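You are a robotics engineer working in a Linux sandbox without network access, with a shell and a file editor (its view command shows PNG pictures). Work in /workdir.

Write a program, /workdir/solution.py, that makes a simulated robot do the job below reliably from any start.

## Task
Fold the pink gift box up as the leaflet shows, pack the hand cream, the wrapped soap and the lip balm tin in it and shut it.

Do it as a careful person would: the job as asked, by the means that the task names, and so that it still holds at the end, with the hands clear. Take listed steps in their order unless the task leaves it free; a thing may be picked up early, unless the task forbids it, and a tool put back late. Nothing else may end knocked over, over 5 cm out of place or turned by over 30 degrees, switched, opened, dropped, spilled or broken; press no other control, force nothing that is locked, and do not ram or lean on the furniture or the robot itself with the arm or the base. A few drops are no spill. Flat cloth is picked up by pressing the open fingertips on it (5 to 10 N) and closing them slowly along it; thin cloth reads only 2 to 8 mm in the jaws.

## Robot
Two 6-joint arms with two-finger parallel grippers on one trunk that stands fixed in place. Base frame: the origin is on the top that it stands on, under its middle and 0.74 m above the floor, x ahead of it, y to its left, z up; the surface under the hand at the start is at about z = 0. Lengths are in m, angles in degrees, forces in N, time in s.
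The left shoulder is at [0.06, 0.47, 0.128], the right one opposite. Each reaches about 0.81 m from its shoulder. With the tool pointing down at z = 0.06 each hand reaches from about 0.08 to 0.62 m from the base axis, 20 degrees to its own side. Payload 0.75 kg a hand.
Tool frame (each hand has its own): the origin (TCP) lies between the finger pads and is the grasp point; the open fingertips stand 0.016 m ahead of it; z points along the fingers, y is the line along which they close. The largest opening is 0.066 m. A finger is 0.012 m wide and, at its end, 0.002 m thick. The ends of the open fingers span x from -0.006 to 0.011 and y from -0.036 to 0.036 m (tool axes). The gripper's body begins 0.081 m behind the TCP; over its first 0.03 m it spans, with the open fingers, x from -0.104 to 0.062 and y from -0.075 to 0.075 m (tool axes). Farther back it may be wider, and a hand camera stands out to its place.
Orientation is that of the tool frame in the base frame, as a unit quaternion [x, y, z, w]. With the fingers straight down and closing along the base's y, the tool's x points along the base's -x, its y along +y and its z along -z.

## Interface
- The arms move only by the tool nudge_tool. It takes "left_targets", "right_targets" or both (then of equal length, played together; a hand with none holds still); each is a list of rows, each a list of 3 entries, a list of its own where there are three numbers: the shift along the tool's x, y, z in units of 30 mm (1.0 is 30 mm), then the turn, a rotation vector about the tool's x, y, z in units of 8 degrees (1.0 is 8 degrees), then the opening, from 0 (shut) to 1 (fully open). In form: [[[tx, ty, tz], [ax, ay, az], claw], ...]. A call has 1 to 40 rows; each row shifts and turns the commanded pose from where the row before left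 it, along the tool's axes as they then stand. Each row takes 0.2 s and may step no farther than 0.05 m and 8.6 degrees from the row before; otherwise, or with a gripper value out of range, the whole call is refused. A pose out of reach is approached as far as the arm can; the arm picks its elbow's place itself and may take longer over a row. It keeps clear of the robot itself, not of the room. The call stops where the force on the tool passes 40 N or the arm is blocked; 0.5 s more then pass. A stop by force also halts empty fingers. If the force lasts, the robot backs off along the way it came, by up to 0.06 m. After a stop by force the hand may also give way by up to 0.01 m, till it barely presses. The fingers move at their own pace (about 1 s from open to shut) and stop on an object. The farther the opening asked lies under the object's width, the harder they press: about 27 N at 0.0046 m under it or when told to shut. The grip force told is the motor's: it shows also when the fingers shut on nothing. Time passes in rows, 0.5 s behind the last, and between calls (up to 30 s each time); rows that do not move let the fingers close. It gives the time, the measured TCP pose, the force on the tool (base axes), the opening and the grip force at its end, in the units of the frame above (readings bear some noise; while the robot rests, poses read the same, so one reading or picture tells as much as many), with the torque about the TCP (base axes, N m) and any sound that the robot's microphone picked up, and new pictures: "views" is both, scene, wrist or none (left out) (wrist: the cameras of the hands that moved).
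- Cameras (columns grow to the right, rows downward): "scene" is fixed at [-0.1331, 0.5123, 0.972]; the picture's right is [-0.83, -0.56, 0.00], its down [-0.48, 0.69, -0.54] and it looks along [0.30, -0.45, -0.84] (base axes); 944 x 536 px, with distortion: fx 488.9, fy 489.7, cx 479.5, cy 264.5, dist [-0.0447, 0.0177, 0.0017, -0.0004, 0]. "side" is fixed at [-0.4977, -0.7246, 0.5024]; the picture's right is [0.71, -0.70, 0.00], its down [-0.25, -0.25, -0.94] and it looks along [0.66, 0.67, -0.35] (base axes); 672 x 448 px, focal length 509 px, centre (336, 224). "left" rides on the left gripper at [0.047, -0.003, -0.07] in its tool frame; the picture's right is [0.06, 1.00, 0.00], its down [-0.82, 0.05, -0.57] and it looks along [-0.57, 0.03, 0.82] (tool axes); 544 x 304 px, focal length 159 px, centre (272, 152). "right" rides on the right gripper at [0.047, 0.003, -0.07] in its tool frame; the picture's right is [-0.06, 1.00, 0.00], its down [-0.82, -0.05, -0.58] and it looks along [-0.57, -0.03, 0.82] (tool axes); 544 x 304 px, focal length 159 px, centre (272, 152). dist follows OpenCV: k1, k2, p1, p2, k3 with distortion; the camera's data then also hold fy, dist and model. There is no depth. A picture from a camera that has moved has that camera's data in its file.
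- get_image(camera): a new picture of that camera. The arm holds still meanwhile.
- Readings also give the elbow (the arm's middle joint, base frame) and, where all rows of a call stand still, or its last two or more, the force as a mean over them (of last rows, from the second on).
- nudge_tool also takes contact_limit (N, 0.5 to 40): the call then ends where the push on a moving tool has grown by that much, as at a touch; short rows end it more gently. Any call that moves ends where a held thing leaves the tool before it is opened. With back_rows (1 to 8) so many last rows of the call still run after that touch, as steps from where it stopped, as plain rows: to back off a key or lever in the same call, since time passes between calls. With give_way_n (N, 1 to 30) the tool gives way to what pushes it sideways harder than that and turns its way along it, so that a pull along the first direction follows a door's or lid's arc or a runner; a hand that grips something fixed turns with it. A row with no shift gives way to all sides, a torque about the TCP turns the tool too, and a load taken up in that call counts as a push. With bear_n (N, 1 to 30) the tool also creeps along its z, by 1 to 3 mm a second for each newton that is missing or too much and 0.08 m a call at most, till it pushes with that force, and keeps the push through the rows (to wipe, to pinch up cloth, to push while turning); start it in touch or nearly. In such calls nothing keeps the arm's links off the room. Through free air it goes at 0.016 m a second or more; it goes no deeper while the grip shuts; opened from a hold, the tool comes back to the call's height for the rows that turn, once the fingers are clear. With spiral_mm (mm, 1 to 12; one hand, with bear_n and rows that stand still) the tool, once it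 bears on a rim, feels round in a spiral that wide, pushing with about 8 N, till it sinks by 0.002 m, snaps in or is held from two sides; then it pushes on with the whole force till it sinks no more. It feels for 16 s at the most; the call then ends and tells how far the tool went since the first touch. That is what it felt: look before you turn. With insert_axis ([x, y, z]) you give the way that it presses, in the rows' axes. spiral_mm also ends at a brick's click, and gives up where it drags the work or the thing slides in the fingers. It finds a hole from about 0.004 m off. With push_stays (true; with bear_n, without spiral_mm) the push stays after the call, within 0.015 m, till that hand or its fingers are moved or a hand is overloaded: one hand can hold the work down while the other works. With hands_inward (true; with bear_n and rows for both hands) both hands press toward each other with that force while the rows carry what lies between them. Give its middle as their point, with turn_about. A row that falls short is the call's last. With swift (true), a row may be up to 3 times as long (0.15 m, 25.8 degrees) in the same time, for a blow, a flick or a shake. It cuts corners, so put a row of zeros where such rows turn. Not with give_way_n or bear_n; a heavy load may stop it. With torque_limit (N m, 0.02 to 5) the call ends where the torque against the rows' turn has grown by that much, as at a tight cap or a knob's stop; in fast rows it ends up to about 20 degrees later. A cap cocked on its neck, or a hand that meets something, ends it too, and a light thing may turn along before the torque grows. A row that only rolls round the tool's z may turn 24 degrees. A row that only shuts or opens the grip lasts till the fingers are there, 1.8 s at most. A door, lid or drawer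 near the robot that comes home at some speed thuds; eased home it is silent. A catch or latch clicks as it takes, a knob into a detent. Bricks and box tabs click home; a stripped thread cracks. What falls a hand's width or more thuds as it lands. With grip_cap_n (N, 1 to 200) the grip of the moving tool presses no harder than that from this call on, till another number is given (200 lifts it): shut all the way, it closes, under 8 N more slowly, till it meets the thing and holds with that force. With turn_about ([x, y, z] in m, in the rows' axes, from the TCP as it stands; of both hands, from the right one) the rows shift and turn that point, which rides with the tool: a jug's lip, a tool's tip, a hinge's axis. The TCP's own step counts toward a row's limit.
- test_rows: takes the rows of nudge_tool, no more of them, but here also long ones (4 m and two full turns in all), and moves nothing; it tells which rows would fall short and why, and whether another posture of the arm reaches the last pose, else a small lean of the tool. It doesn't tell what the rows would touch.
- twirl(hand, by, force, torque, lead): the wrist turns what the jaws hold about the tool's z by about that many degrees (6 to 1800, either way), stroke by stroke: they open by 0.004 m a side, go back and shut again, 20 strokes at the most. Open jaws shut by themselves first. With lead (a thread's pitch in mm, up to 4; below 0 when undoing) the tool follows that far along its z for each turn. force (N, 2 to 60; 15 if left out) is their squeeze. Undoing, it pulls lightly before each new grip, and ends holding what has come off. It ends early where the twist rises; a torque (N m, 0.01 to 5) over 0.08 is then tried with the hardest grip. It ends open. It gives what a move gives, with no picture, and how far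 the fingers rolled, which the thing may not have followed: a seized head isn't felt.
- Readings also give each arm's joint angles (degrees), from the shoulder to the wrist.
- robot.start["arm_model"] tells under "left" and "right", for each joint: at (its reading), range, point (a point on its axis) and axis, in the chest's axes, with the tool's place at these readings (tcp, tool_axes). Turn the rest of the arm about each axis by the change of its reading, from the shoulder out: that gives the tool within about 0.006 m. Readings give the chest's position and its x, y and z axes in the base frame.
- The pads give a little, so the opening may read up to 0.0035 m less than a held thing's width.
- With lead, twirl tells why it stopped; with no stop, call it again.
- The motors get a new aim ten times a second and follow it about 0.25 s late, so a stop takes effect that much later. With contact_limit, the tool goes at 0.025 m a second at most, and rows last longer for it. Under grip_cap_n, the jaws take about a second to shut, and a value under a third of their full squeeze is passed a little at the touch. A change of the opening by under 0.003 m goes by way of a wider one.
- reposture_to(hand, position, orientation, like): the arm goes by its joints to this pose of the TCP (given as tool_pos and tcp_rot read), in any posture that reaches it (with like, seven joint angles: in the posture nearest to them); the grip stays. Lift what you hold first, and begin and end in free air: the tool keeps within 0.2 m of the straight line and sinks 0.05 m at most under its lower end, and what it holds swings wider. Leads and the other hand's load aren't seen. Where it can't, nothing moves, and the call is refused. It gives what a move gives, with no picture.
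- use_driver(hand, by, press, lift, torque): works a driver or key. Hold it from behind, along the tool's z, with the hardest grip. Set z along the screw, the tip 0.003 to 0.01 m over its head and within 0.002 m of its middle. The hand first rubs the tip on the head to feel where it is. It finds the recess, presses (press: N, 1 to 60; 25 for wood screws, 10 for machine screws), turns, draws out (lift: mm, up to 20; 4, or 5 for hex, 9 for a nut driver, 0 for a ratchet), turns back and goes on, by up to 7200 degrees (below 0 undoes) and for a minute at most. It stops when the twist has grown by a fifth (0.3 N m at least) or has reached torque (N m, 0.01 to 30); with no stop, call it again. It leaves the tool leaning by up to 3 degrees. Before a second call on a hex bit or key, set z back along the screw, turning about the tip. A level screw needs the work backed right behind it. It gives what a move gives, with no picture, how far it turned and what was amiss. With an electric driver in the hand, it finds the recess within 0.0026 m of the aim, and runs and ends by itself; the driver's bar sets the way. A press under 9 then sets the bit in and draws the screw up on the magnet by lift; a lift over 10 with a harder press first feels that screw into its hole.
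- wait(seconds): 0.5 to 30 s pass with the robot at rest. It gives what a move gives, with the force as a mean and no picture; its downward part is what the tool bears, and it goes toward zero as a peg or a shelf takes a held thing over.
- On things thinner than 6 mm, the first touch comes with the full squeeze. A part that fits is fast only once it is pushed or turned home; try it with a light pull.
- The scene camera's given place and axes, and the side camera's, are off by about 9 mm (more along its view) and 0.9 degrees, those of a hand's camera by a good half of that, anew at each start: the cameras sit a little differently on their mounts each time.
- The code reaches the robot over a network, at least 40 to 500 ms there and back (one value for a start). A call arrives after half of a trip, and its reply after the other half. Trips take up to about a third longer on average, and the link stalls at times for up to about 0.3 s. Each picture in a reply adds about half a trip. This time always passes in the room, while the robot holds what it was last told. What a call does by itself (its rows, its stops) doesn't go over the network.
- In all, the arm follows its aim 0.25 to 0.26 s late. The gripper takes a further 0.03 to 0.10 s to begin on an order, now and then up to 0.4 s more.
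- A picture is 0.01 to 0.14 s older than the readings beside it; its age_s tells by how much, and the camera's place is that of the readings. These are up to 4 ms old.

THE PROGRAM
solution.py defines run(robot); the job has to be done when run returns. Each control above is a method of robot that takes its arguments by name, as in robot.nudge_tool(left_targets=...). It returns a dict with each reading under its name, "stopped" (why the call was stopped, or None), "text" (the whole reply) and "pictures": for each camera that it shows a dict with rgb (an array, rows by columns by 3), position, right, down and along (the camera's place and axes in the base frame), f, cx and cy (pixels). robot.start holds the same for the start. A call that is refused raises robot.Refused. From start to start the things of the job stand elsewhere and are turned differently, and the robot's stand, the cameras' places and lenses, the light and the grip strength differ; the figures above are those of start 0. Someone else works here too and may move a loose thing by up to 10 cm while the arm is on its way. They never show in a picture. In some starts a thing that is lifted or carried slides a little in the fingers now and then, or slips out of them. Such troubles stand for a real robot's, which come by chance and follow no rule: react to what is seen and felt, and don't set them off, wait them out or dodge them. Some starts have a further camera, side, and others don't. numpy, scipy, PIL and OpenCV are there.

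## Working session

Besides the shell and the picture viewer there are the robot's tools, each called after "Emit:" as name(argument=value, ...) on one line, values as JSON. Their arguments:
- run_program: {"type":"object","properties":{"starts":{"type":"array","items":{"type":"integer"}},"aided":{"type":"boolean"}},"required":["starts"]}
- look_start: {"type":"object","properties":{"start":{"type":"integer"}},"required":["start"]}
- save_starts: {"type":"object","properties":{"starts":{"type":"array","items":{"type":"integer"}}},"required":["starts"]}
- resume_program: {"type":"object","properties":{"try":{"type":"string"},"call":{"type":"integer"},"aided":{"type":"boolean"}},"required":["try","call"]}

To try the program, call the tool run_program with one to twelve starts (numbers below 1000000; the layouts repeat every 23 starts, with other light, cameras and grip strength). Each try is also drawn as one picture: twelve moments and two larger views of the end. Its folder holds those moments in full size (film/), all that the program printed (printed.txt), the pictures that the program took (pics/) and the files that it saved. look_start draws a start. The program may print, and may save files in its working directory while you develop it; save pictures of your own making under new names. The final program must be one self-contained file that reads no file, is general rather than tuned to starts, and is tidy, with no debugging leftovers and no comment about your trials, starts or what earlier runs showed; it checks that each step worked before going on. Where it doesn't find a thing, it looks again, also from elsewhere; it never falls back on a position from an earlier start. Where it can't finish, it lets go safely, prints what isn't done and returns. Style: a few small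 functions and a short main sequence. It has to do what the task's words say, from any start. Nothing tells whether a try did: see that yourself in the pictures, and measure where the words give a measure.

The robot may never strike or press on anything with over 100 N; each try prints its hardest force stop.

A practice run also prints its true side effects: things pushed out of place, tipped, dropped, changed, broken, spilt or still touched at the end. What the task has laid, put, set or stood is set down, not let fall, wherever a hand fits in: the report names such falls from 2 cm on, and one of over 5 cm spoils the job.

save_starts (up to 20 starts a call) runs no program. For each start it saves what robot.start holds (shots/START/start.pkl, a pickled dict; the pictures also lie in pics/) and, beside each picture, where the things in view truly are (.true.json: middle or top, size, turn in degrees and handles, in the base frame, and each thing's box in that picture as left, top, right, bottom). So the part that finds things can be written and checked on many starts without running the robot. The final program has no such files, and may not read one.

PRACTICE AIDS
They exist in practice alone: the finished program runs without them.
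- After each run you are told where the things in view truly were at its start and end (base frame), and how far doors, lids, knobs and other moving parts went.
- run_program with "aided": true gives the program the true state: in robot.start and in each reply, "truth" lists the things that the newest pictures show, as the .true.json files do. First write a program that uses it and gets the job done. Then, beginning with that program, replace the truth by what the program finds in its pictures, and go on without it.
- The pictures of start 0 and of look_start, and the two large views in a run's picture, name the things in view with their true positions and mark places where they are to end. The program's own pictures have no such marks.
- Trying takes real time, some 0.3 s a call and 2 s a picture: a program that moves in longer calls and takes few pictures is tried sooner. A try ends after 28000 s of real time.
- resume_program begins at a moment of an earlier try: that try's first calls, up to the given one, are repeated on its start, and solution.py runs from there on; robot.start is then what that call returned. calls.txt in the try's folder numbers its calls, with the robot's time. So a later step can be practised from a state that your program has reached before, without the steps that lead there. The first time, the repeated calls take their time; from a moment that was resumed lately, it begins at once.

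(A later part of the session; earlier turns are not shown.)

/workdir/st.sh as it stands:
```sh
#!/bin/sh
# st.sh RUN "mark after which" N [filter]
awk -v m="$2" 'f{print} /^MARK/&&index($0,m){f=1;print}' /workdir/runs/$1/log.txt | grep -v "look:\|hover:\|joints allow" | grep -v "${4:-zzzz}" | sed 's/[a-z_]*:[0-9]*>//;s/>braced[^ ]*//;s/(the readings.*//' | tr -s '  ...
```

Emit:
run_program(starts=[5,18,0,4,11,8,13,20], aided=true)

```text
start 5: the program ran to its end; ended at 811 s after 331 calls; force stops 0; side effects: none; picture: runs/065_start5/film.png
truly, at the start (base frame, m): pink gift box middle [0.166, -0.078, 0.002], turned -175.0 degrees; hand cream middle [0.233, 0.257, 0.019], turned -99.0 degrees; pink gift box inside top [0.166, -0.079, 0.003], turned -175.0 degrees; wrapped soap middle [0.16, 0.268, 0.019], turned -99.0 degrees; lip balm tin middle [0.085, 0.28, 0.019], turned -99.0 degrees; pink gift box left front ear middle [0.264, 0.043, 0.002], turned to -0.0 degrees (shut 90.0, open 0.0); pink gift box left side middle [0.273, -0.069, 0.002], turned to -0.0 degrees (shut 90.0, open 0.0); gift box leaflet middle [0.501, 0.029, 0.133], turned -83.0 degrees; pink gift box front wall middle [0.157, 0.034, 0.002], turned to -0.0 degrees (shut 90.0, open 0.0); pink gift box wall top middle [0.155, 0.063, 0.002], turned to -0.0 degrees (shut 90.0, open 0.0); pink gift box inner wall middle [0.153, 0.091, 0.002], turned to -0.0 degrees (shut 90.0, open 0.0); pink gift box left back ear middle [0.282, -0.181, 0.002], turned to 0.0 degrees (shut 90.0, open 0.0); pink gift box back wall middle [0.175, -0.19, 0.002], turned to -0.0 degrees (shut 90.0, open 0.0); pink gift box right front ear middle [0.05, 0.026, 0.002], turned to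 -0.0 degrees (shut 90.0, open 0.0); pink gift box right side middle [0.059, -0.086, 0.002], turned to -0.0 degrees (shut 90.0, open 0.0); gift goods board middle [0.158, 0.268, 0.005], turned -99.0 degrees
truly, at the end (base frame, m): pink gift box middle [0.175, -0.005, 0.002], turned 178.0 degrees; hand cream middle [0.176, -0.041, 0.013], turned 0.0 degrees; pink gift box inside top [0.175, -0.007, 0.003], turned 178.0 degrees; wrapped soap middle [0.22, 0.018, 0.013], turned -1.0 degrees; lip balm tin middle [0.159, 0.016, 0.013], turned -11.0 degrees; pink gift box lid flap middle [0.168, -0.261, 0.138], turned to 83.6 degrees (shut 90.0, open 0.0); pink gift box right side middle [0.092, -0.003, 0.027], turned to 88.7 degrees (shut 90.0, open 0.0); pink gift box wall top middle [0.177, 0.079, 0.053], turned to 80.4 degrees (shut 90.0, open 0.0); pink gift box right back ear middle [0.119, -0.086, 0.028], turned to 90.8 degrees (shut 90.0, open 0.0); pink gift box inner wall middle [0.177, 0.075, 0.028], turned to 98.7 degrees (shut 90.0, open 0.0); pink gift box right front ear middle [0.124, 0.08, 0.028], turned to 89.8 degrees (shut 90.0, open 0.0); pink gift box front wall middle [0.177, 0.082, 0.027], turned to 89.5 degrees (shut 90.0, open 0.0); pink gift box left side middle [0.256, -0.007, 0.027], turned to 89.1 degrees (shut 90.0, open 0.0); pink gift box left back ear middle [0.226, -0.089, 0.027], turned to 90.3 degrees (shut 90.0, open 0.0); pink gift box back wall middle [0.172, -0.113, 0.016], turned to 34.2 degrees (shut 90.0, open 0.0); pink gift box left front ear middle [0.229, 0.077, 0.028], turned to 89.6 degrees (shut 90.0, open 0.0)
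truly, parts that move: pink gift box left front ear turns from 90 (shut) to 0 (open) degrees: -0 at the start, -34.5 to 151.3 on the way, 89.6 at the end; pink gift box left side turns from 90 (shut) to 0 (open) degrees: -0 at the start, -0 to 148.3 on the way, 89.1 at the end; pink gift box front wall turns from 90 (shut) to 0 (open) degrees: -0 at the start, -0.1 to 89.7 on the way, 89.5 at the end; pink gift box wall top turns from 90 (shut) to 0 (open) degrees: -0 at the start, -0 to 96.6 on the way, 80.4 at the end; pink gift box inner wall turns from 90 (shut) to 0 (open) degrees: -0 at the start, -0.3 to 101.8 on the way, 98.7 at the end; pink gift box left back ear turns from 90 (shut) to 0 (open) degrees: 0 at the start, -34.5 to 152.9 on the way, 90.3 at the end; pink gift box back wall turns from 90 (shut) to 0 (open) degrees: -0 at the start, -0.1 to 83.6 on the way, 34.2 at the end; pink gift box right front ear turns from 90 (shut) to 0 (open) degrees: -0 at the start, -73.4 to 152.6 on the way, 89.8 at the end
Trying to pack the lip balm: it is not in its place
Trying to pack the lip balm: it is not in the hand
Trying to pack the lip balm: it is not in the hand
Trying to pack the lip balm: it is not in the hand

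start 18: the program ran to its end; ended at 748 s after 273 calls; force stops 0; side effects: none; picture: runs/065_start18/film.png
truly, at the start (base frame, m): pink gift box middle [0.157, 0.016, 0.002], turned 12.0 degrees; hand cream middle [0.062, -0.272, 0.019], turned 74.0 degrees; pink gift box inside top [0.157, 0.018, 0.003], turned 12.0 degrees; wrapped soap middle [0.132, -0.292, 0.019], turned 74.0 degrees; lip balm tin middle [0.205, -0.313, 0.019], turned 74.0 degrees; pink gift box right side middle [0.262, 0.038, 0.002], turned to -0.0 degrees (shut 90.0, open 0.0); pink gift box right front ear middle [0.285, -0.072, 0.002], turned to -0.0 degrees (shut 90.0, open 0.0); pink gift box front wall middle [0.18, -0.094, 0.002], turned to -0.0 degrees (shut 90.0, open 0.0); pink gift box wall top middle [0.186, -0.122, 0.002], turned to -0.0 degrees (shut 90.0, open 0.0); pink gift box right back ear middle [0.239, 0.147, 0.002], turned to 0.0 degrees (shut 90.0, open 0.0); pink gift box inner wall middle [0.191, -0.15, 0.002], turned to -0.0 degrees (shut 90.0, open 0.0); pink gift box back wall middle [0.134, 0.126, 0.002], turned to -0.0 degrees (shut 90.0, open 0.0); pink gift box left side middle [0.052, -0.005, 0.002], turned to -0.0 degrees (shut 90.0, open 0.0); pink gift box left front ear middle [0.075, -0.115, 0.002], turned to -0.0 degrees (shut 90.0, open 0.0); gift goods board middle [0.134, -0.292, 0.005], turned 74.0 degrees; pink gift box right lid wing middle [0.207, 0.254, 0.002], turned to 0.0 degrees (shut 90.0, open 0.0)
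truly, at the end (base frame, m): pink gift box middle [0.17, -0.093, 0.002], turned 1.0 degrees; hand cream middle [0.062, -0.272, 0.019], turned 74.0 degrees; pink gift box inside top [0.17, -0.091, 0.003], turned 1.0 degrees; wrapped soap middle [0.132, -0.292, 0.019], turned 74.0 degrees; lip balm tin middle [0.205, -0.313, 0.019], turned 74.0 degrees; pink gift box lid flap middle [0.166, 0.221, 0.058], turned to 1.2 degrees (shut 90.0, open 0.0); pink gift box wall top middle [0.171, -0.177, 0.053], turned to 79.5 degrees (shut 90.0, open 0.0); pink gift box right side middle [0.252, -0.092, 0.027], turned to 89.7 degrees (shut 90.0, open 0.0); pink gift box right back ear middle [0.222, -0.009, 0.027], turned to 89.5 degrees (shut 90.0, open 0.0); pink gift box inner wall middle [0.171, -0.173, 0.029], turned to 99.6 degrees (shut 90.0, open 0.0); pink gift box left side middle [0.088, -0.094, 0.027], turned to 89.9 degrees (shut 90.0, open 0.0); pink gift box left back ear middle [0.116, -0.01, 0.027], turned to 89.6 degrees (shut 90.0, open 0.0); pink gift box front wall middle [0.171, -0.18, 0.027], turned to 89.5 degrees (shut 90.0, open 0.0); pink gift box right front ear middle [0.223, -0.176, 0.027], turned to 89.6 degrees (shut 90.0, open 0.0); pink gift box left front ear middle [0.119, -0.177, 0.027], turned to 89.6 degrees (shut 90.0, open 0.0); pink gift box back wall middle [0.169, 0.018, 0.008], turned to 14.5 degrees (shut 90.0, open 0.0)
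truly, parts that move: pink gift box right side turns from 90 (shut) to 0 (open) degrees: -0 at the start, -0 to 150.4 on the way, 89.7 at the end; pink gift box right front ear turns from 90 (shut) to 0 (open) degrees: -0 at the start, -43.2 to 152.3 on the way, 89.6 at the end; pink gift box front wall turns from 90 (shut) to 0 (open) degrees: -0 at the start, -0.1 to 89.8 on the way, 89.5 at the end; pink gift box wall top turns from 90 (shut) to 0 (open) degrees: -0 at the start, -0.4 to 96.4 on the way, 79.5 at the end; pink gift box right back ear turns from 90 (shut) to 0 (open) degrees: 0 at the start, -43.1 to 151.6 on the way, 89.5 at the end; pink gift box inner wall turns from 90 (shut) to 0 (open) degrees: -0 at the start, -0.1 to 107.1 on the way, 99.6 at the end; pink gift box back wall turns from 90 (shut) to 0 (open) degrees: -0 at the start, -0.4 to 42.5 on the way, 14.5 at the end; pink gift box left side turns from 90 (shut) to 0 (open) degrees: -0 at the start, -0 to 159.2 on the way, 89.9 at the end
Trying to fold the flap: the flap doesn't stand up
Trying to fold the flap: the flap doesn't stand up
Trying to fold the flap: the flap doesn't stand up
Trying to fold the flap: the flap doesn't stand up

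start 0: the program ran to its end; ended at 608 s after 231 calls; force stops 0; side effects: none; picture: runs/065_start0/film.png
truly, at the start (base frame, m): pink gift box middle [0.185, -0.021, 0.002], turned -166.0 degrees; hand cream middle [0.198, 0.279, 0.019], turned -104.0 degrees; pink gift box inside top [0.185, -0.023, 0.003], turned -166.0 degrees; wrapped soap middle [0.127, 0.296, 0.019], turned -104.0 degrees; lip balm tin middle [0.053, 0.314, 0.019], turned -104.0 degrees; pink gift box lid flap middle [0.26, -0.334, 0.002], turned to 0.0 degrees (shut 90.0, open 0.0); pink gift box left lid wing middle [0.331, -0.215, 0.002], turned to 0.0 degrees (shut 90.0, open 0.0); pink gift box lid middle [0.236, -0.234, 0.002], turned to 0.0 degrees (shut 90.0, open 0.0); gift goods board middle [0.125, 0.297, 0.005], turned -104.0 degrees; pink gift box right lid wing middle [0.143, -0.26, 0.002], turned to 0.0 degrees (shut 90.0, open 0.0); pink gift box left front ear middle [0.263, 0.114, 0.002], turned to -0.0 degrees (shut 90.0, open 0.0); gift box leaflet middle [0.449, 0.044, 0.133], turned -92.0 degrees; pink gift box left back ear middle [0.315, -0.105, 0.002], turned to 0.0 degrees (shut 90.0, open 0.0); pink gift box back wall middle [0.211, -0.13, 0.002], turned to -0.0 degrees (shut 90.0, open 0.0)
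truly, at the end (base frame, m): pink gift box middle [0.179, 0.064, 0.002], turned 177.0 degrees; hand cream middle [0.198, 0.279, 0.019], turned -104.0 degrees; pink gift box inside top [0.179, 0.062, 0.003], turned 177.0 degrees; wrapped soap middle [0.127, 0.296, 0.019], turned -104.0 degrees; lip balm tin middle [0.053, 0.314, 0.019], turned -104.0 degrees; pink gift box lid flap middle [0.164, -0.252, 0.053], turned to 0.3 degrees (shut 90.0, open 0.0); pink gift box wall top middle [0.183, 0.147, 0.053], turned to 79.7 degrees (shut 90.0, open 0.0); pink gift box inner wall middle [0.183, 0.143, 0.029], turned to 99.4 degrees (shut 90.0, open 0.0); pink gift box front wall middle [0.183, 0.15, 0.027], turned to 89.5 degrees (shut 90.0, open 0.0); pink gift box left side middle [0.26, 0.06, 0.027], turned to 89.9 degrees (shut 90.0, open 0.0); pink gift box left front ear middle [0.235, 0.144, 0.027], turned to 89.6 degrees (shut 90.0, open 0.0); pink gift box right front ear middle [0.131, 0.149, 0.027], turned to 89.6 degrees (shut 90.0, open 0.0); pink gift box right side middle [0.097, 0.067, 0.027], turned to 89.9 degrees (shut 90.0, open 0.0); pink gift box left back ear middle [0.228, -0.022, 0.027], turned to 90.5 degrees (shut 90.0, open 0.0); pink gift box right back ear middle [0.122, -0.017, 0.027], turned to 90.4 degrees (shut 90.0, open 0.0); pink gift box lid middle [0.169, -0.152, 0.031], turned to -1.3 degrees (shut 90.0, open 0.0)
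truly, parts that move: pink gift box lid flap turns from 90 (shut) to 0 (open) degrees: 0 at the start, 0 to 0.4 on the way, 0.3 at the end; pink gift box left lid wing turns from 90 (shut) to 0 (open) degrees: 0 at the start, 0 to 166.7 on the way, 98.8 at the end; pink gift box lid turns from 90 (shut) to 0 (open) degrees: 0 at the start, -1.4 to 0.2 on the way, -1.3 at the end; pink gift box right lid wing turns from 90 (shut) to 0 (open) degrees: 0 at the start, 0 to 166.1 on the way, 99.4 at the end; pink gift box left front ear turns from 90 (shut) to 0 (open) degrees: -0 at the start, -43.1 to 149.8 on the way, 89.6 at the end; pink gift box left back ear turns from 90 (shut) to 0 (open) degrees: 0 at the start, -43 to 152.9 on the way, 90.5 at the end; pink gift box back wall turns from 90 (shut) to 0 (open) degrees: -0 at the start, -0.4 to 40.8 on the way, 13.6 at the end; pink gift box front wall turns from 90 (shut) to 0 (open) degrees: -0 at the start, -0.1 to 89.9 on the way, 89.5 at the end
Trying to fold the flap: a pose was out of reach
Trying to fold the flap: a pose was out of reach
Trying to fold the flap: a pose was out of reach
Trying to fold the flap: a pose was out of reach

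start 4: the program ran to its end; ended at 556 s after 224 calls; force stops 3, the hardest at 47 N; side effects: none; picture: runs/065_start4/film.png
truly, at the start (base frame, m): pink gift box middle [0.199, -0.032, 0.002], turned -156.0 degrees; hand cream middle [0.24, 0.263, 0.019], turned -111.0 degrees; pink gift box inside top [0.199, -0.033, 0.003], turned -156.0 degrees; wrapped soap middle [0.172, 0.289, 0.019], turned -111.0 degrees; lip balm tin middle [0.101, 0.316, 0.019], turned -111.0 degrees; pink gift box lid flap middle [0.328, -0.326, 0.002], turned to 0.0 degrees (shut 90.0, open 0.0); pink gift box lid middle [0.287, -0.232, 0.002], turned to 0.0 degrees (shut 90.0, open 0.0); gift goods board middle [0.17, 0.29, 0.005], turned -111.0 degrees; pink gift box left lid wing middle [0.377, -0.196, 0.002], turned to 0.0 degrees (shut 90.0, open 0.0); pink gift box right lid wing middle [0.2, -0.274, 0.002], turned to 0.0 degrees (shut 90.0, open 0.0); gift box leaflet middle [0.491, -0.083, 0.133], turned -78.0 degrees; pink gift box back wall middle [0.244, -0.134, 0.002], turned to -0.0 degrees (shut 90.0, open 0.0); pink gift box left front ear middle [0.251, 0.114, 0.002], turned to -0.0 degrees (shut 90.0, open 0.0); pink gift box left back ear middle [0.342, -0.091, 0.002], turned to 0.0 degrees (shut 90.0, open 0.0); pink gift box right back ear middle [0.146, -0.177, 0.002], turned to 0.0 degrees (shut 90.0, open 0.0)
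truly, at the end (base frame, m): pink gift box middle [0.2, -0.045, 0.002], turned 178.0 degrees; hand cream middle [0.24, 0.263, 0.019], turned -111.0 degrees; pink gift box inside top [0.2, -0.046, 0.003], turned 178.0 degrees; wrapped soap middle [0.172, 0.289, 0.019], turned -111.0 degrees; lip balm tin middle [0.101, 0.316, 0.019], turned -111.0 degrees; pink gift box right back ear middle [0.143, -0.125, 0.028], turned to 91.8 degrees (shut 90.0, open 0.0); pink gift box left back ear middle [0.251, -0.13, 0.028], turned to 90.0 degrees (shut 90.0, open 0.0); pink gift box back wall middle [0.196, -0.157, 0.002], turned to -0.0 degrees (shut 90.0, open 0.0); pink gift box inner wall middle [0.203, 0.057, 0.052], turned to 62.3 degrees (shut 90.0, open 0.0); pink gift box wall top middle [0.204, 0.08, 0.038], turned to 51.6 degrees (shut 90.0, open 0.0); pink gift box front wall middle [0.203, 0.061, 0.018], turned to 40.6 degrees (shut 90.0, open 0.0); pink gift box left front ear middle [0.256, 0.038, 0.028], turned to 87.2 degrees (shut 90.0, open 0.0); pink gift box right front ear middle [0.149, 0.041, 0.028], turned to 87.6 degrees (shut 90.0, open 0.0); pink gift box right side middle [0.117, -0.042, 0.027], turned to 87.2 degrees (shut 90.0, open 0.0); pink gift box left side middle [0.282, -0.047, 0.027], turned to 87.6 degrees (shut 90.0, open 0.0); pink gift box lid middle [0.193, -0.264, 0.002], turned to 0.0 degrees (shut 90.0, open 0.0)
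truly, parts that move: pink gift box lid flap turns from 90 (shut) to 0 (open) degrees: 0 at the start, 0 to 0.4 on the way, 0.3 at the end; pink gift box lid turns from 90 (shut) to 0 (open) degrees: 0 at the start, -0.3 to 0.3 on the way, 0 at the end; pink gift box left lid wing turns from 90 (shut) to 0 (open) degrees: 0 at the start, 0 to 0.2 on the way, 0.2 at the end; pink gift box right lid wing turns from 90 (shut) to 0 (open) degrees: 0 at the start, 0 to 0.4 on the way, 0.3 at the end; pink gift box back wall turns from 90 (shut) to 0 (open) degrees: -0 at the start, -0.6 to 0.3 on the way, -0 at the end; pink gift box left front ear turns from 90 (shut) to 0 (open) degrees: -0 at the start, -44.8 to 152.7 on the way, 87.2 at the end; pink gift box left back ear turns from 90 (shut) to 0 (open) degrees: 0 at the start, -44.7 to 151.6 on the way, 90 at the end; pink gift box right back ear turns from 90 (shut) to 0 (open) degrees: 0 at the start, -69.3 to 154.3 on the way, 91.8 at the end
Trying to fold up the near side: the right side doesn't stand up
Trying to lock the front wall: the tabs don't click home
Trying to lock the front wall: stopped in row 15 (left hand): the force on the tool passed its limit at 47 N (the readings are from after the stop); the commanded pose is now the measured one
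Trying to lock the front wall: stopped in row 14 (left hand): the force on the tool passed its limit at 44 N (the readings are from after the stop); the commanded pose is now the measured one
Trying to lock the front wall: stopped in row 15 (left hand): the force on the tool passed its limit at 47 N (the readings are from after the stop); the commanded pose is now the measured one

start 11: the program ran to its end; ended at 955 s after 319 calls; force stops 0; side effects: none; picture: runs/065_start11/film.png
truly, at the start (base frame, m): pink gift box middle [0.218, -0.044, 0.002], turned 31.0 degrees; hand cream middle [0.043, -0.266, 0.019], turned 75.0 degrees; pink gift box inside top [0.217, -0.042, 0.003], turned 31.0 degrees; wrapped soap middle [0.114, -0.284, 0.019], turned 75.0 degrees; lip balm tin middle [0.187, -0.303, 0.019], turned 75.0 degrees; gift goods board middle [0.116, -0.285, 0.005], turned 75.0 degrees; pink gift box inner wall middle [0.304, -0.19, 0.002], turned to -0.0 degrees (shut 90.0, open 0.0); pink gift box left front ear middle [0.183, -0.195, 0.002], turned to -0.0 degrees (shut 90.0, open 0.0); pink gift box wall top middle [0.289, -0.165, 0.002], turned to -0.0 degrees (shut 90.0, open 0.0); pink gift box front wall middle [0.275, -0.14, 0.002], turned to -0.0 degrees (shut 90.0, open 0.0); pink gift box right lid wing middle [0.188, 0.197, 0.002], turned to 0.0 degrees (shut 90.0, open 0.0); pink gift box right back ear middle [0.253, 0.107, 0.002], turned to 0.0 degrees (shut 90.0, open 0.0); pink gift box right front ear middle [0.367, -0.086, 0.002], turned to -0.0 degrees (shut 90.0, open 0.0); pink gift box left side middle [0.125, -0.098, 0.002], turned to -0.0 degrees (shut 90.0, open 0.0)
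truly, at the end (base frame, m): pink gift box middle [0.176, -0.084, 0.002], turned 0.0 degrees; hand cream middle [0.043, -0.266, 0.019], turned 75.0 degrees; pink gift box inside top [0.176, -0.082, 0.003], turned 0.0 degrees; wrapped soap middle [0.114, -0.284, 0.019], turned 75.0 degrees; lip balm tin middle [0.187, -0.303, 0.019], turned 75.0 degrees; pink gift box lid flap middle [0.174, 0.232, 0.052], turned to 0.3 degrees (shut 90.0, open 0.0); pink gift box wall top middle [0.177, -0.167, 0.053], turned to 79.5 degrees (shut 90.0, open 0.0); pink gift box right side middle [0.258, -0.083, 0.027], turned to 89.3 degrees (shut 90.0, open 0.0); pink gift box inner wall middle [0.177, -0.164, 0.029], turned to 99.6 degrees (shut 90.0, open 0.0); pink gift box right back ear middle [0.229, -0.001, 0.027], turned to 91.1 degrees (shut 90.0, open 0.0); pink gift box left side middle [0.095, -0.084, 0.027], turned to 89.9 degrees (shut 90.0, open 0.0); pink gift box front wall middle [0.177, -0.171, 0.027], turned to 89.5 degrees (shut 90.0, open 0.0); pink gift box right front ear middle [0.229, -0.167, 0.027], turned to 89.6 degrees (shut 90.0, open 0.0); pink gift box left back ear middle [0.123, -0.001, 0.027], turned to 90.4 degrees (shut 90.0, open 0.0); pink gift box left front ear middle [0.124, -0.168, 0.027], turned to 89.6 degrees (shut 90.0, open 0.0); pink gift box back wall middle [0.175, 0.028, 0.007], turned to 13.1 degrees (shut 90.0, open 0.0)
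truly, parts that move: pink gift box inner wall turns from 90 (shut) to 0 (open) degrees: -0 at the start, -0.2 to 107.2 on the way, 99.6 at the end; pink gift box left front ear turns from 90 (shut) to 0 (open) degrees: -0 at the start, -72.9 to 150.9 on the way, 89.6 at the end; pink gift box wall top turns from 90 (shut) to 0 (open) degrees: -0 at the start, -0.5 to 96.4 on the way, 79.5 at the end; pink gift box front wall turns from 90 (shut) to 0 (open) degrees: -0 at the start, -0.1 to 89.9 on the way, 89.5 at the end; pink gift box right lid wing turns from 90 (shut) to 0 (open) degrees: 0 at the start, 0 to 166.8 on the way, 99.7 at the end; pink gift box right back ear turns from 90 (shut) to 0 (open) degrees: 0 at the start, -38.3 to 154.2 on the way, 91.1 at the end; pink gift box right front ear turns from 90 (shut) to 0 (open) degrees: -0 at the start, -38.3 to 151.8 on the way, 89.6 at the end; pink gift box left side turns from 90 (shut) to 0 (open) degrees: -0 at the start, -0 to 159.1 on the way, 89.9 at the end
Trying to fold up the far side: the right side doesn't stand up
Trying to fold the flap: the flap doesn't stand up
Trying to fold the flap: the flap doesn't stand up
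Trying to fold the flap: the flap doesn't stand up
Trying to fold the flap: the flap doesn't stand up

start 8: the program ran to its end; ended at 892 s after 307 calls; force stops 0; side effects: none; picture: runs/065_start8/film.png
truly, at the start (base frame, m): pink gift box middle [0.159, -0.063, 0.002], turned -169.0 degrees; hand cream middle [0.231, 0.315, 0.019], turned -74.0 degrees; pink gift box inside top [0.159, -0.064, 0.003], turned -169.0 degrees; wrapped soap middle [0.161, 0.295, 0.019], turned -74.0 degrees; lip balm tin middle [0.088, 0.274, 0.019], turned -74.0 degrees; pink gift box lid flap middle [0.22, -0.379, 0.002], turned to 0.0 degrees (shut 90.0, open 0.0); pink gift box left lid wing middle [0.296, -0.263, 0.002], turned to 0.0 degrees (shut 90.0, open 0.0); pink gift box lid middle [0.2, -0.278, 0.002], turned to 0.0 degrees (shut 90.0, open 0.0); gift goods board middle [0.159, 0.294, 0.005], turned -74.0 degrees; pink gift box right lid wing middle [0.106, -0.3, 0.002], turned to 0.0 degrees (shut 90.0, open 0.0); pink gift box left back ear middle [0.285, -0.152, 0.002], turned to 0.0 degrees (shut 90.0, open 0.0); pink gift box left front ear middle [0.243, 0.068, 0.002], turned to -0.0 degrees (shut 90.0, open 0.0); pink gift box back wall middle [0.18, -0.173, 0.002], turned to -0.0 degrees (shut 90.0, open 0.0); pink gift box inner wall middle [0.127, 0.104, 0.002], turned to -0.0 degrees (shut 90.0, open 0.0); gift box leaflet middle [0.505, 0.035, 0.133], turned -94.0 degrees; pink gift box wall top middle [0.133, 0.076, 0.002], turned to -0.0 degrees (shut 90.0, open 0.0)
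truly, at the end (base frame, m): pink gift box middle [0.171, 0.087, 0.002], turned -180.0 degrees; hand cream middle [0.231, 0.315, 0.019], turned -74.0 degrees; pink gift box inside top [0.171, 0.085, 0.003], turned -180.0 degrees; wrapped soap middle [0.161, 0.295, 0.019], turned -74.0 degrees; lip balm tin middle [0.088, 0.274, 0.019], turned -74.0 degrees; pink gift box lid flap middle [0.174, -0.229, 0.055], turned to 0.2 degrees (shut 90.0, open 0.0); pink gift box wall top middle [0.171, 0.17, 0.053], turned to 79.4 degrees (shut 90.0, open 0.0); pink gift box left side middle [0.253, 0.087, 0.027], turned to 89.6 degrees (shut 90.0, open 0.0); pink gift box inner wall middle [0.171, 0.166, 0.029], turned to 99.7 degrees (shut 90.0, open 0.0); pink gift box right side middle [0.09, 0.086, 0.027], turned to 90.0 degrees (shut 90.0, open 0.0); pink gift box left back ear middle [0.225, 0.004, 0.027], turned to 90.0 degrees (shut 90.0, open 0.0); pink gift box front wall middle [0.171, 0.173, 0.027], turned to 89.5 degrees (shut 90.0, open 0.0); pink gift box right back ear middle [0.119, 0.003, 0.027], turned to 90.2 degrees (shut 90.0, open 0.0); pink gift box left front ear middle [0.223, 0.17, 0.027], turned to 89.6 degrees (shut 90.0, open 0.0); pink gift box right front ear middle [0.119, 0.17, 0.027], turned to 89.6 degrees (shut 90.0, open 0.0); pink gift box back wall middle [0.172, -0.025, 0.008], turned to 13.6 degrees (shut 90.0, open 0.0)
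truly, parts that move: pink gift box lid flap turns from 90 (shut) to 0 (open) degrees: 0 at the start, 0 to 0.3 on the way, 0.2 at the end; pink gift box left lid wing turns from 90 (shut) to 0 (open) degrees: 0 at the start, 0 to 170.1 on the way, 100.9 at the end; pink gift box lid turns from 90 (shut) to 0 (open) degrees: 0 at the start, -1.8 to 0.8 on the way, 0.1 at the end; pink gift box right lid wing turns from 90 (shut) to 0 (open) degrees: 0 at the start, 0 to 167 on the way, 99.9 at the end; pink gift box left back ear turns from 90 (shut) to 0 (open) degrees: 0 at the start, -37.8 to 152.4 on the way, 90 at the end; pink gift box left front ear turns from 90 (shut) to 0 (open) degrees: -0 at the start, -37.8 to 153.2 on the way, 89.6 at the end; pink gift box back wall turns from 90 (shut) to 0 (open) degrees: -0 at the start, -0.2 to 40.1 on the way, 13.6 at the end; pink gift box inner wall turns from 90 (shut) to 0 (open) degrees: -0 at the start, -0.2 to 108.9 on the way, 99.7 at the end
Trying to lock the front wall: the tabs don't click home
Trying to fold the flap: the flap doesn't stand up
Trying to fold the flap: the flap doesn't stand up
Trying to fold the flap: the flap doesn't stand up
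Trying to fold the flap: the flap doesn't stand up

start 13: the program ran to its end; ended at 848 s after 339 calls; force stops 0; side effects: none; picture: runs/065_start13/film.png
truly, at the start (base frame, m): pink gift box middle [0.189, -0.046, 0.002], turned 149.0 degrees; hand cream middle [0.217, 0.286, 0.019], turned -88.0 degrees; pink gift box inside top [0.188, -0.048, 0.003], turned 149.0 degrees; wrapped soap middle [0.144, 0.283, 0.019], turned -88.0 degrees; lip balm tin middle [0.068, 0.28, 0.019], turned -88.0 degrees; gift goods board middle [0.142, 0.283, 0.005], turned -88.0 degrees; pink gift box left lid wing middle [0.156, -0.287, 0.002], turned to 0.0 degrees (shut 90.0, open 0.0); pink gift box left back ear middle [0.222, -0.197, 0.002], turned to 0.0 degrees (shut 90.0, open 0.0); pink gift box inner wall middle [0.277, 0.099, 0.002], turned to -0.0 degrees (shut 90.0, open 0.0); pink gift box left side middle [0.28, -0.102, 0.002], turned to -0.0 degrees (shut 90.0, open 0.0); pink gift box lid middle [0.075, -0.233, 0.002], turned to 0.0 degrees (shut 90.0, open 0.0); pink gift box right front ear middle [0.156, 0.106, 0.002], turned to -0.0 degrees (shut 90.0, open 0.0)
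truly, at the end (base frame, m): pink gift box middle [0.179, -0.004, 0.002], turned 180.0 degrees; hand cream middle [0.181, -0.037, 0.013], turned 0.0 degrees; pink gift box inside top [0.179, -0.006, 0.003], turned 180.0 degrees; wrapped soap middle [0.15, 0.283, 0.019], turned -88.0 degrees; lip balm tin middle [0.074, 0.28, 0.019], turned -88.0 degrees; pink gift box lid flap middle [0.178, -0.256, 0.142], turned to 84.0 degrees (shut 90.0, open 0.0); pink gift box wall top middle [0.179, 0.08, 0.053], turned to 80.5 degrees (shut 90.0, open 0.0); pink gift box left front ear middle [0.232, 0.079, 0.027], turned to 89.6 degrees (shut 90.0, open 0.0); pink gift box lid middle [0.178, -0.199, 0.077], turned to -0.8 degrees (shut 90.0, open 0.0); pink gift box left lid wing middle [0.252, -0.191, 0.095], turned to 98.5 degrees (shut 90.0, open 0.0); pink gift box front wall middle [0.179, 0.083, 0.027], turned to 89.5 degrees (shut 90.0, open 0.0); pink gift box inner wall middle [0.179, 0.076, 0.028], turned to 98.6 degrees (shut 90.0, open 0.0); pink gift box right lid wing middle [0.104, -0.191, 0.095], turned to 99.2 degrees (shut 90.0, open 0.0); pink gift box right front ear middle [0.127, 0.08, 0.027], turned to 89.6 degrees (shut 90.0, open 0.0); pink gift box left side middle [0.261, -0.004, 0.027], turned to 89.6 degrees (shut 90.0, open 0.0); pink gift box right side middle [0.098, -0.004, 0.027], turned to 90.0 degrees (shut 90.0, open 0.0)
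truly, parts that move: pink gift box left lid wing turns from 90 (shut) to 0 (open) degrees: 0 at the start, 0 to 165.1 on the way, 98.5 at the end; pink gift box left back ear turns from 90 (shut) to 0 (open) degrees: 0 at the start, -39.6 to 152.2 on the way, 89.9 at the end; pink gift box inner wall turns from 90 (shut) to 0 (open) degrees: -0 at the start, -0.3 to 103.1 on the way, 98.6 at the end; pink gift box left side turns from 90 (shut) to 0 (open) degrees: -0 at the start, -0 to 149.5 on the way, 89.6 at the end; pink gift box lid turns from 90 (shut) to 0 (open) degrees: 0 at the start, -1.9 to 10.7 on the way, -0.8 at the end; pink gift box right front ear turns from 90 (shut) to 0 (open) degrees: -0 at the start, -75.4 to 153.6 on the way, 89.6 at the end; pink gift box wall top turns from 90 (shut) to 0 (open) degrees: -0 at the start, -0.6 to 96.7 on the way, 80.5 at the end; pink gift box front wall turns from 90 (shut) to 0 (open) degrees: -0 at the start, -0.1 to 89.7 on the way, 89.5 at the end
Trying to pack the hand cream: it is not in its place
Trying to pack the hand cream: it is not in view
Trying to pack the hand cream: it is not in view
Trying to pack the hand cream: it is not in view

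start 20: the program ran to its end; ended at 532 s after 219 calls; force stops 0; side effects: none; picture: runs/065_start20/film.png
truly, at the start (base frame, m): pink gift box middle [0.209, -0.103, 0.002], turned -170.0 degrees; hand cream middle [0.26, 0.316, 0.019], turned -70.0 degrees; pink gift box inside top [0.209, -0.105, 0.003], turned -170.0 degrees; wrapped soap middle [0.191, 0.292, 0.019], turned -70.0 degrees; lip balm tin middle [0.12, 0.266, 0.019], turned -70.0 degrees; gift box leaflet middle [0.441, -0.058, 0.133], turned -85.0 degrees; pink gift box left front ear middle [0.295, 0.026, 0.002], turned to -0.0 degrees (shut 90.0, open 0.0); pink gift box left side middle [0.315, -0.085, 0.002], turned to -0.0 degrees (shut 90.0, open 0.0); pink gift box front wall middle [0.19, 0.007, 0.002], turned to -0.0 degrees (shut 90.0, open 0.0); pink gift box wall top middle [0.185, 0.036, 0.002], turned to -0.0 degrees (shut 90.0, open 0.0); pink gift box inner wall middle [0.18, 0.064, 0.002], turned to -0.0 degrees (shut 90.0, open 0.0); pink gift box left back ear middle [0.334, -0.195, 0.002], turned to 0.0 degrees (shut 90.0, open 0.0); pink gift box right front ear middle [0.084, -0.011, 0.002], turned to -0.0 degrees (shut 90.0, open 0.0); pink gift box back wall middle [0.228, -0.214, 0.002], turned to -0.0 degrees (shut 90.0, open 0.0); pink gift box right side middle [0.103, -0.122, 0.002], turned to -0.0 degrees (shut 90.0, open 0.0); pink gift box right back ear middle [0.123, -0.232, 0.002], turned to 0.0 degrees (shut 90.0, open 0.0)
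truly, at the end (base frame, m): pink gift box middle [0.206, -0.055, 0.002], turned -179.0 degrees; hand cream middle [0.26, 0.316, 0.019], turned -70.0 degrees; pink gift box inside top [0.206, -0.057, 0.003], turned -179.0 degrees; wrapped soap middle [0.191, 0.292, 0.019], turned -70.0 degrees; lip balm tin middle [0.12, 0.266, 0.019], turned -70.0 degrees; pink gift box wall top middle [0.205, 0.028, 0.053], turned to 79.3 degrees (shut 90.0, open 0.0); pink gift box front wall middle [0.205, 0.032, 0.027], turned to 89.5 degrees (shut 90.0, open 0.0); pink gift box inner wall middle [0.205, 0.025, 0.029], turned to 99.8 degrees (shut 90.0, open 0.0); pink gift box right front ear middle [0.152, 0.027, 0.028], turned to 89.6 degrees (shut 90.0, open 0.0); pink gift box left front ear middle [0.257, 0.029, 0.028], turned to 89.6 degrees (shut 90.0, open 0.0); pink gift box lid middle [0.211, -0.274, 0.002], turned to 0.0 degrees (shut 90.0, open 0.0); pink gift box right lid wing middle [0.115, -0.28, 0.002], turned to 0.1 degrees (shut 90.0, open 0.0); pink gift box lid flap middle [0.214, -0.377, 0.002], turned to 0.0 degrees (shut 90.0, open 0.0); pink gift box right side middle [0.124, -0.057, 0.027], turned to 88.8 degrees (shut 90.0, open 0.0); pink gift box left lid wing middle [0.308, -0.276, 0.002], turned to 0.1 degrees (shut 90.0, open 0.0); pink gift box right back ear middle [0.155, -0.139, 0.028], turned to 90.9 degrees (shut 90.0, open 0.0)
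truly, parts that move: pink gift box left front ear turns from 90 (shut) to 0 (open) degrees: -0 at the start, -38.5 to 155.1 on the way, 89.6 at the end; pink gift box left side turns from 90 (shut) to 0 (open) degrees: -0 at the start, -0 to 149.2 on the way, 88.8 at the end; pink gift box front wall turns from 90 (shut) to 0 (open) degrees: -0 at the start, -0 to 89.9 on the way, 89.5 at the end; pink gift box wall top turns from 90 (shut) to 0 (open) degrees: -0 at the start, -1.3 to 96.9 on the way, 79.3 at the end; pink gift box inner wall turns from 90 (shut) to 0 (open) degrees: -0 at the start, -0.9 to 107.8 on the way, 99.8 at the end; pink gift box left back ear turns from 90 (shut) to 0 (open) degrees: 0 at the start, -38.4 to 152.6 on the way, 90.3 at the end; pink gift box right front ear turns from 90 (shut) to 0 (open) degrees: -0 at the start, -73.3 to 152.4 on the way, 89.6 at the end; pink gift box back wall turns from 90 (shut) to 0 (open) degrees: -0 at the start, -0.5 to 0.3 on the way, 0.1 at the end
Trying to lock the front wall: the tabs don't click home
Trying to lock the front wall: the tabs don't click home
Trying to lock the front wall: the tabs don't click home
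Trying to lock the front wall: the tabs don't click home
```

```bash
cd /workdir; for r in 4 20 8 5; do echo == $r; W=170 ./st.sh 065_start$r "turn in the front ears" 40 "pin\|wait\|: *$" | grep -v "lock_front:[0-9]* *$" | sed -n '5,15p'; done; grep -h "heard" runs/065*/log.txt
```

```text
== 4
 . 150 roll_front:982>pry:879 F[ 0 -197 2] e[-0.3 -0.3 0.1] w0.0 f[ 2 -15 3] B[ 0 51 6] e[ 0. -1.1 2.2] w0.0 f[ 1 8 15] 
 . 151 roll_front:982>pry:880 F[ 0 -167 79] e[-0.1 2.9 -1.7] w0.0 f[ 1 -6 1] B[ 0 51 6] e[-0. -1.1 2.2] w0.0 f[-1 -1 16] FW=34 IW=12 WT=13
 . 152 roll_front:982>pry:881 F[ 0 -195 64] e[0.1 0.4 1.2] w0.0 f[-1 4 0] B[ 0 51 6] e[-0. -0.9 2.1] w0.0 f[-1 -6 20] FW=10 IW=-0 WT=-0
 . 153 roll_front:983 F[ 0 -209 4] e[0.4 1.3 1.1] w0.0 f[0 1 2] 
 . 154 roll_front:986 F[ 0 -92 92] e[0. 1.2 2.8] w0.0 f[ 1 -3 2] FW=77 IW=15 WT=15 box[206, -46, 1, 179, 0]
 . 155 roll_front:987 F[ 0 -83 13] e[-0.1 5.8 6.8] w21.9 f[0 5 3] FW=89 IW=63 WT=97
 . 156 lock_front:1000 F[ 0 -85 17] e[0.3 5.5 3.9] w17.3 f[-5 13 17] IW=83 WT=83
 . 157 lock_front:1003 IW=85
 . 158 lock_front:1003 IW=87 WT=81
 . 159 lock_front:1003 IW=88
 . 160 lock_front:1003 IW=90 WT=79
== 20
 . 115 roll_front:982>pry:879 F[ 0 -197 1] e[ 1. -0.1 0. ] w0.1 f[ 3 -18 6] B[ 0 50 6] e[ 0.1 -0.1 2. ] w0.1 f[ 2 9 11] 
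 . 116 roll_front:982>pry:880 F[ 0 -167 78] e[ 3.4 5.5 -0.8] w0.1 f[ 1 -2 0] B[ 0 50 6] e[ 0.2 -1. 1.8] w0.1 f[-1 2 11] FW=4
 . 117 roll_front:982>pry:881 F[ 0 -195 64] e[-0.2 1.3 0.7] w0.1 f[-2 2 0] B[ 0 50 6] e[0.2 0.3 1.5] w0.1 f[ 0 -6 21] box[207, -52, 1, -179, 0]
 . 118 roll_front:983 F[ 0 -209 4] e[-0.8 1.4 2.8] w0.1 f[1 1 2] 
 . 119 roll_front:986 F[ 0 -92 92] e[0.3 1.3 3. ] w0.1 f[ 1 -3 1] FW=68 IW=26 WT=22
 . 120 roll_front:987 F[ 0 -83 13] e[0.8 5.4 7.4] w21.4 f[1 5 5] FW=89 IW=62 LFE=90 WT=97
 . 121 lock_front:1000 F[ 0 -85 17] e[0.7 4.8 4.1] w15.1 f[-3 13 16] IW=92 WT=78
 . 122 lock_front:1003 IW=94
 . 123 lock_front:1003 IW=95 WT=75
 . 124 lock_front:1003 IW=97
 . 125 lock_front:1003 IW=99 WT=73
== 8
 . 115 roll_front:982>pry:879 F[ 0 -197 2] e[ 0.8 0. -0.1] w0.0 f[ 2 -16 9] B[ 0 51 6] e[ 0.2 -2.3 1.6] w0.0 f[ 1 5 17] 
 . 116 roll_front:982>pry:880 F[ 0 -167 79] e[ 0.3 3.2 -2.6] w0.0 f[ 0 -7 0] B[ 0 51 6] e[ 0. -2.5 1.6] w0.0 f[-2 5 16] FW=33 IW=13 WT=14
 . 117 roll_front:982>pry:881 F[ 0 -195 64] e[-0.7 0.5 0. ] w0.0 f[-2 2 -1] B[ 0 51 6] e[-0.2 -1.1 1.4] w0.0 f[ 1 -5 22] FW=10 IW=-0 WT=-0 box[203, -50, 1, -180, 0]
 . 118 roll_front:983 F[ 0 -209 4] e[ 0.1 0.6 -1. ] w0.0 f[0 0 1] 
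 . 119 roll_front:986 F[ 0 -92 92] e[-0.8 0.6 0.6] w0.0 f[ 0 -3 1] FW=76 IW=10 WT=20
 . 120 roll_front:987 F[ 0 -83 13] e[-1. 6.5 4.6] w22.6 f[0 7 4] FW=89 IW=63 LFE=90 LS=90 WT=97
 . 121 lock_front:1000 F[ 0 -85 17] e[-0.7 4.9 2. ] w15.7 f[-3 11 18] IW=93 WT=77
 . 122 lock_front:1003 IW=96 WT=75
 . 123 lock_front:1003 IW=109 WT=71
 . 124 lock_front:1003 IW=107 WT=74
 . 125 lock_front:1003 IW=105 WT=75
== 5
 . 115 roll_front:982>pry:879 F[ 0 -197 3] e[-0.4 0.7 0.3] w0.0 f[ 2 -16 6] B[ 0 50 6] e[ 1.2 -1.4 1.6] w0.0 f[ 1 6 13] 
 . 116 roll_front:982>pry:880 F[ 0 -167 80] e[-0.1 3.4 -2.1] w0.0 f[ 0 -5 -1] B[ 0 50 6] e[ 1.2 -2.1 1.7] w0.0 f[ 0 1 12] FW=33 IW=12 WT=15
 . 117 roll_front:982>pry:881 F[ 0 -195 65] e[-0.5 1. -0.2] w0.0 f[-2 4 0] B[ 0 50 6] e[ 1.4 -1. 1.4] w0.0 f[ 2 -7 20] FW=10 IW=-0 WT=1
 . 118 roll_front:983 F[ 0 -209 4] e[ 1.4 0.9 -0.1] w0.0 f[0 1 1] 
 . 119 roll_front:986 F[ 0 -92 92] e[ 0.7 -0.7 -0.4] w0.0 f[ 2 -4 1] FW=74 IW=13 WT=20 box[204, -56, 1, 179, 0]
 . 120 roll_front:987 F[ 0 -83 13] e[0. 7. 6.2] w22.4 f[-2 8 3] FW=89 IW=63 LS=90 RS=90 WT=97
 . 121 lock_front:1000 F[ 0 -85 17] e[0.4 2.6 4.5] w8.4 f[-5 8 20] IW=102 WT=79
 . 122 lock_front:1003 IW=100 WT=80
 > 122 heard: click, click
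 . 123 lock_front:1004 F[ 0 -85 80] e[ 1.1 0.6 -2.1] w30.4 f[ 0 0 -2] 
 look 127 2 err [-2.3 -0.6 0.3] FW 86/90 WT 74/80 IW 113/99
   > 127 heard: click, click
   > 161 heard: click, click
   > 144 heard: click, click
   > 127 heard: click, click
   > 122 heard: click, click
   > 149 heard: click, click
```

```bash
cd /workdir && for r in 4 20 8 0 11 13 18; do echo == $r; grep "lock_front:\(100[0-9]\|99[0-9]\) \|roll_front:987\|heard\|^!!.*lock" runs/065_start$r/log.txt | grep -v "lock_front:[0-9]* *$" | sed 's/lock_front:[0-9]*>//;s/lock_front//' | tr -s ' ' | cut -c1-130 | awk '/:1003/{l=$0;next} {if(l)print l; l=""; print}' | head -9; done
```

```text
== 4
 . 155 roll_front:987 F[ 0 -83 13] e[-0.1 5.8 6.8] w21.9 f[0 5 3] FW=89 IW=63 WT=97
 . 156 :1000 F[ 0 -85 17] e[0.3 5.5 3.9] w17.3 f[-5 13 17] IW=83 WT=83
 . 162 :1003 IW=96 WT=75
 . 163 :1004 F[ 0 -85 80] e[0.6 1. 0.6] w30.4 f[ 1 0 -2] IW=109 WT=70
!! Trying to lock the front wall: the tabs don't click home
 . 184 roll_front:987 F[ 0 -83 13] e[ 0.6 19.9 58.7] w57.1 f[ 0 -3 7] FW=57 IW=54 LFE=124 RFE=123 WT=65
!! Trying to lock the front wall: stopped in row 15 (left hand): the force on the tool passed its limit at 47 N (the readings are 
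 . 201 roll_front:987 F[ 0 -83 13] e[ 1.8 19.4 57.6] w57.7 f[ 0 -2 6] FW=45 IW=59 LFE=129 LS=90 RFE=130 WT=65
!! Trying to lock the front wall: stopped in row 14 (left hand): the force on the tool passed its limit at 44 N (the readings are 
== 20
 . 120 roll_front:987 F[ 0 -83 13] e[0.8 5.4 7.4] w21.4 f[1 5 5] FW=89 IW=62 LFE=90 WT=97
 . 121 :1000 F[ 0 -85 17] e[0.7 4.8 4.1] w15.1 f[-3 13 16] IW=92 WT=78
 . 127 :1003 IW=108
 . 128 :1004 F[ 0 -85 80] e[ 1.3 -0.6 1.7] w30.3 f[ 0 0 -2] IW=106
!! Trying to lock the front wall: the tabs don't click home
 . 148 :1000 F[ 0 -85 17] e[-0.9 -1.9 3.2] w8.5 f[ 0 1 23] IW=104 WT=76
 . 154 :1003 box[207, -54, 1, -179, 0]
 . 155 :1004 F[ 0 -85 80] e[-1. -0.8 1.2] w30.2 f[-1 0 -2] IW=102
!! Trying to lock the front wall: the tabs don't click home
== 8
 . 120 roll_front:987 F[ 0 -83 13] e[-1. 6.5 4.6] w22.6 f[0 7 4] FW=89 IW=63 LFE=90 LS=90 WT=97
 . 121 :1000 F[ 0 -85 17] e[-0.7 4.9 2. ] w15.7 f[-3 11 18] IW=93 WT=77
 . 127 :1003 IW=103 WT=78
 . 128 :1004 F[ 0 -85 80] e[ 0.5 -0.1 -2. ] w30.6 f[ 0 -1 -2] 
!! Trying to lock the front wall: the tabs don't click home
 . 148 :1000 F[ 0 -85 17] e[-0.1 0. 3.7] w8.3 f[-1 5 21] IW=101 WT=80
 > 149 heard: click, click
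 . 150 :1004 F[ 0 -85 80] e[-1. -0.7 -0. ] w30.4 f[ 0 -1 -2] IW=99
== 0
 . 120 roll_front:987 F[ 0 -83 13] e[-0.2 5.4 4.9] w22.6 f[0 4 3] FW=89 IW=64 RS=90 WT=96
 . 121 :1000 F[ 0 -85 17] e[-0.1 4.5 1.5] w16.6 f[-3 8 20] IW=90 WT=79
 . 127 :1003 IW=100 WT=80
 > 127 heard: click, click
 . 128 :1004 F[ 0 -85 80] e[ 1.9 -0.4 -2.9] w30.0 f[ 1 0 -3] 
== 11
 . 156 roll_front:987 F[ 0 -83 13] e[0.1 6.8 5.1] w22.2 f[1 6 4] FW=89 IW=63 LS=90 WT=96
 . 157 :1000 F[ 0 -85 17] e[0.4 2.7 4.1] w8.2 f[ 3 7 22] IW=107 WT=73
 . 161 :1003 IW=100 WT=80
 > 161 heard: click, click
 . 162 :1004 F[ 0 -85 80] e[-0.6 1.5 0.3] w30.2 f[ 0 0 -2] 
== 13
 . 141 roll_front:987 F[ 0 -83 13] e[-0.7 5.8 5.8] w22.1 f[-1 9 3] FW=89 IW=63 RFE=90 WT=97
 . 142 :1000 F[ 0 -85 17] e[-0.6 1.4 4.5] w8.6 f[-3 10 16] IW=103 WT=77
 . 143 :1003 IW=101 WT=79
 > 144 heard: click, click
 . 145 :1004 F[ 0 -85 80] e[ 0.9 -0.9 0.9] w30.1 f[ 1 0 -1] IW=99
== 18
 . 120 roll_front:987 F[ 0 -83 13] e[-0.9 6.6 7. ] w22.3 f[1 6 5] FW=89 IW=63 WT=96
 . 121 :1000 F[ 0 -85 17] e[-1.3 2.4 6.4] w8.3 f[ 4 8 23] IW=107 WT=73
 . 125 :1003 IW=101 WT=79
 > 127 heard: click, click
 . 128 :1004 F[ 0 -85 80] e[-1.4 0.9 1.1] w30.6 f[ 0 0 -2] IW=99
```

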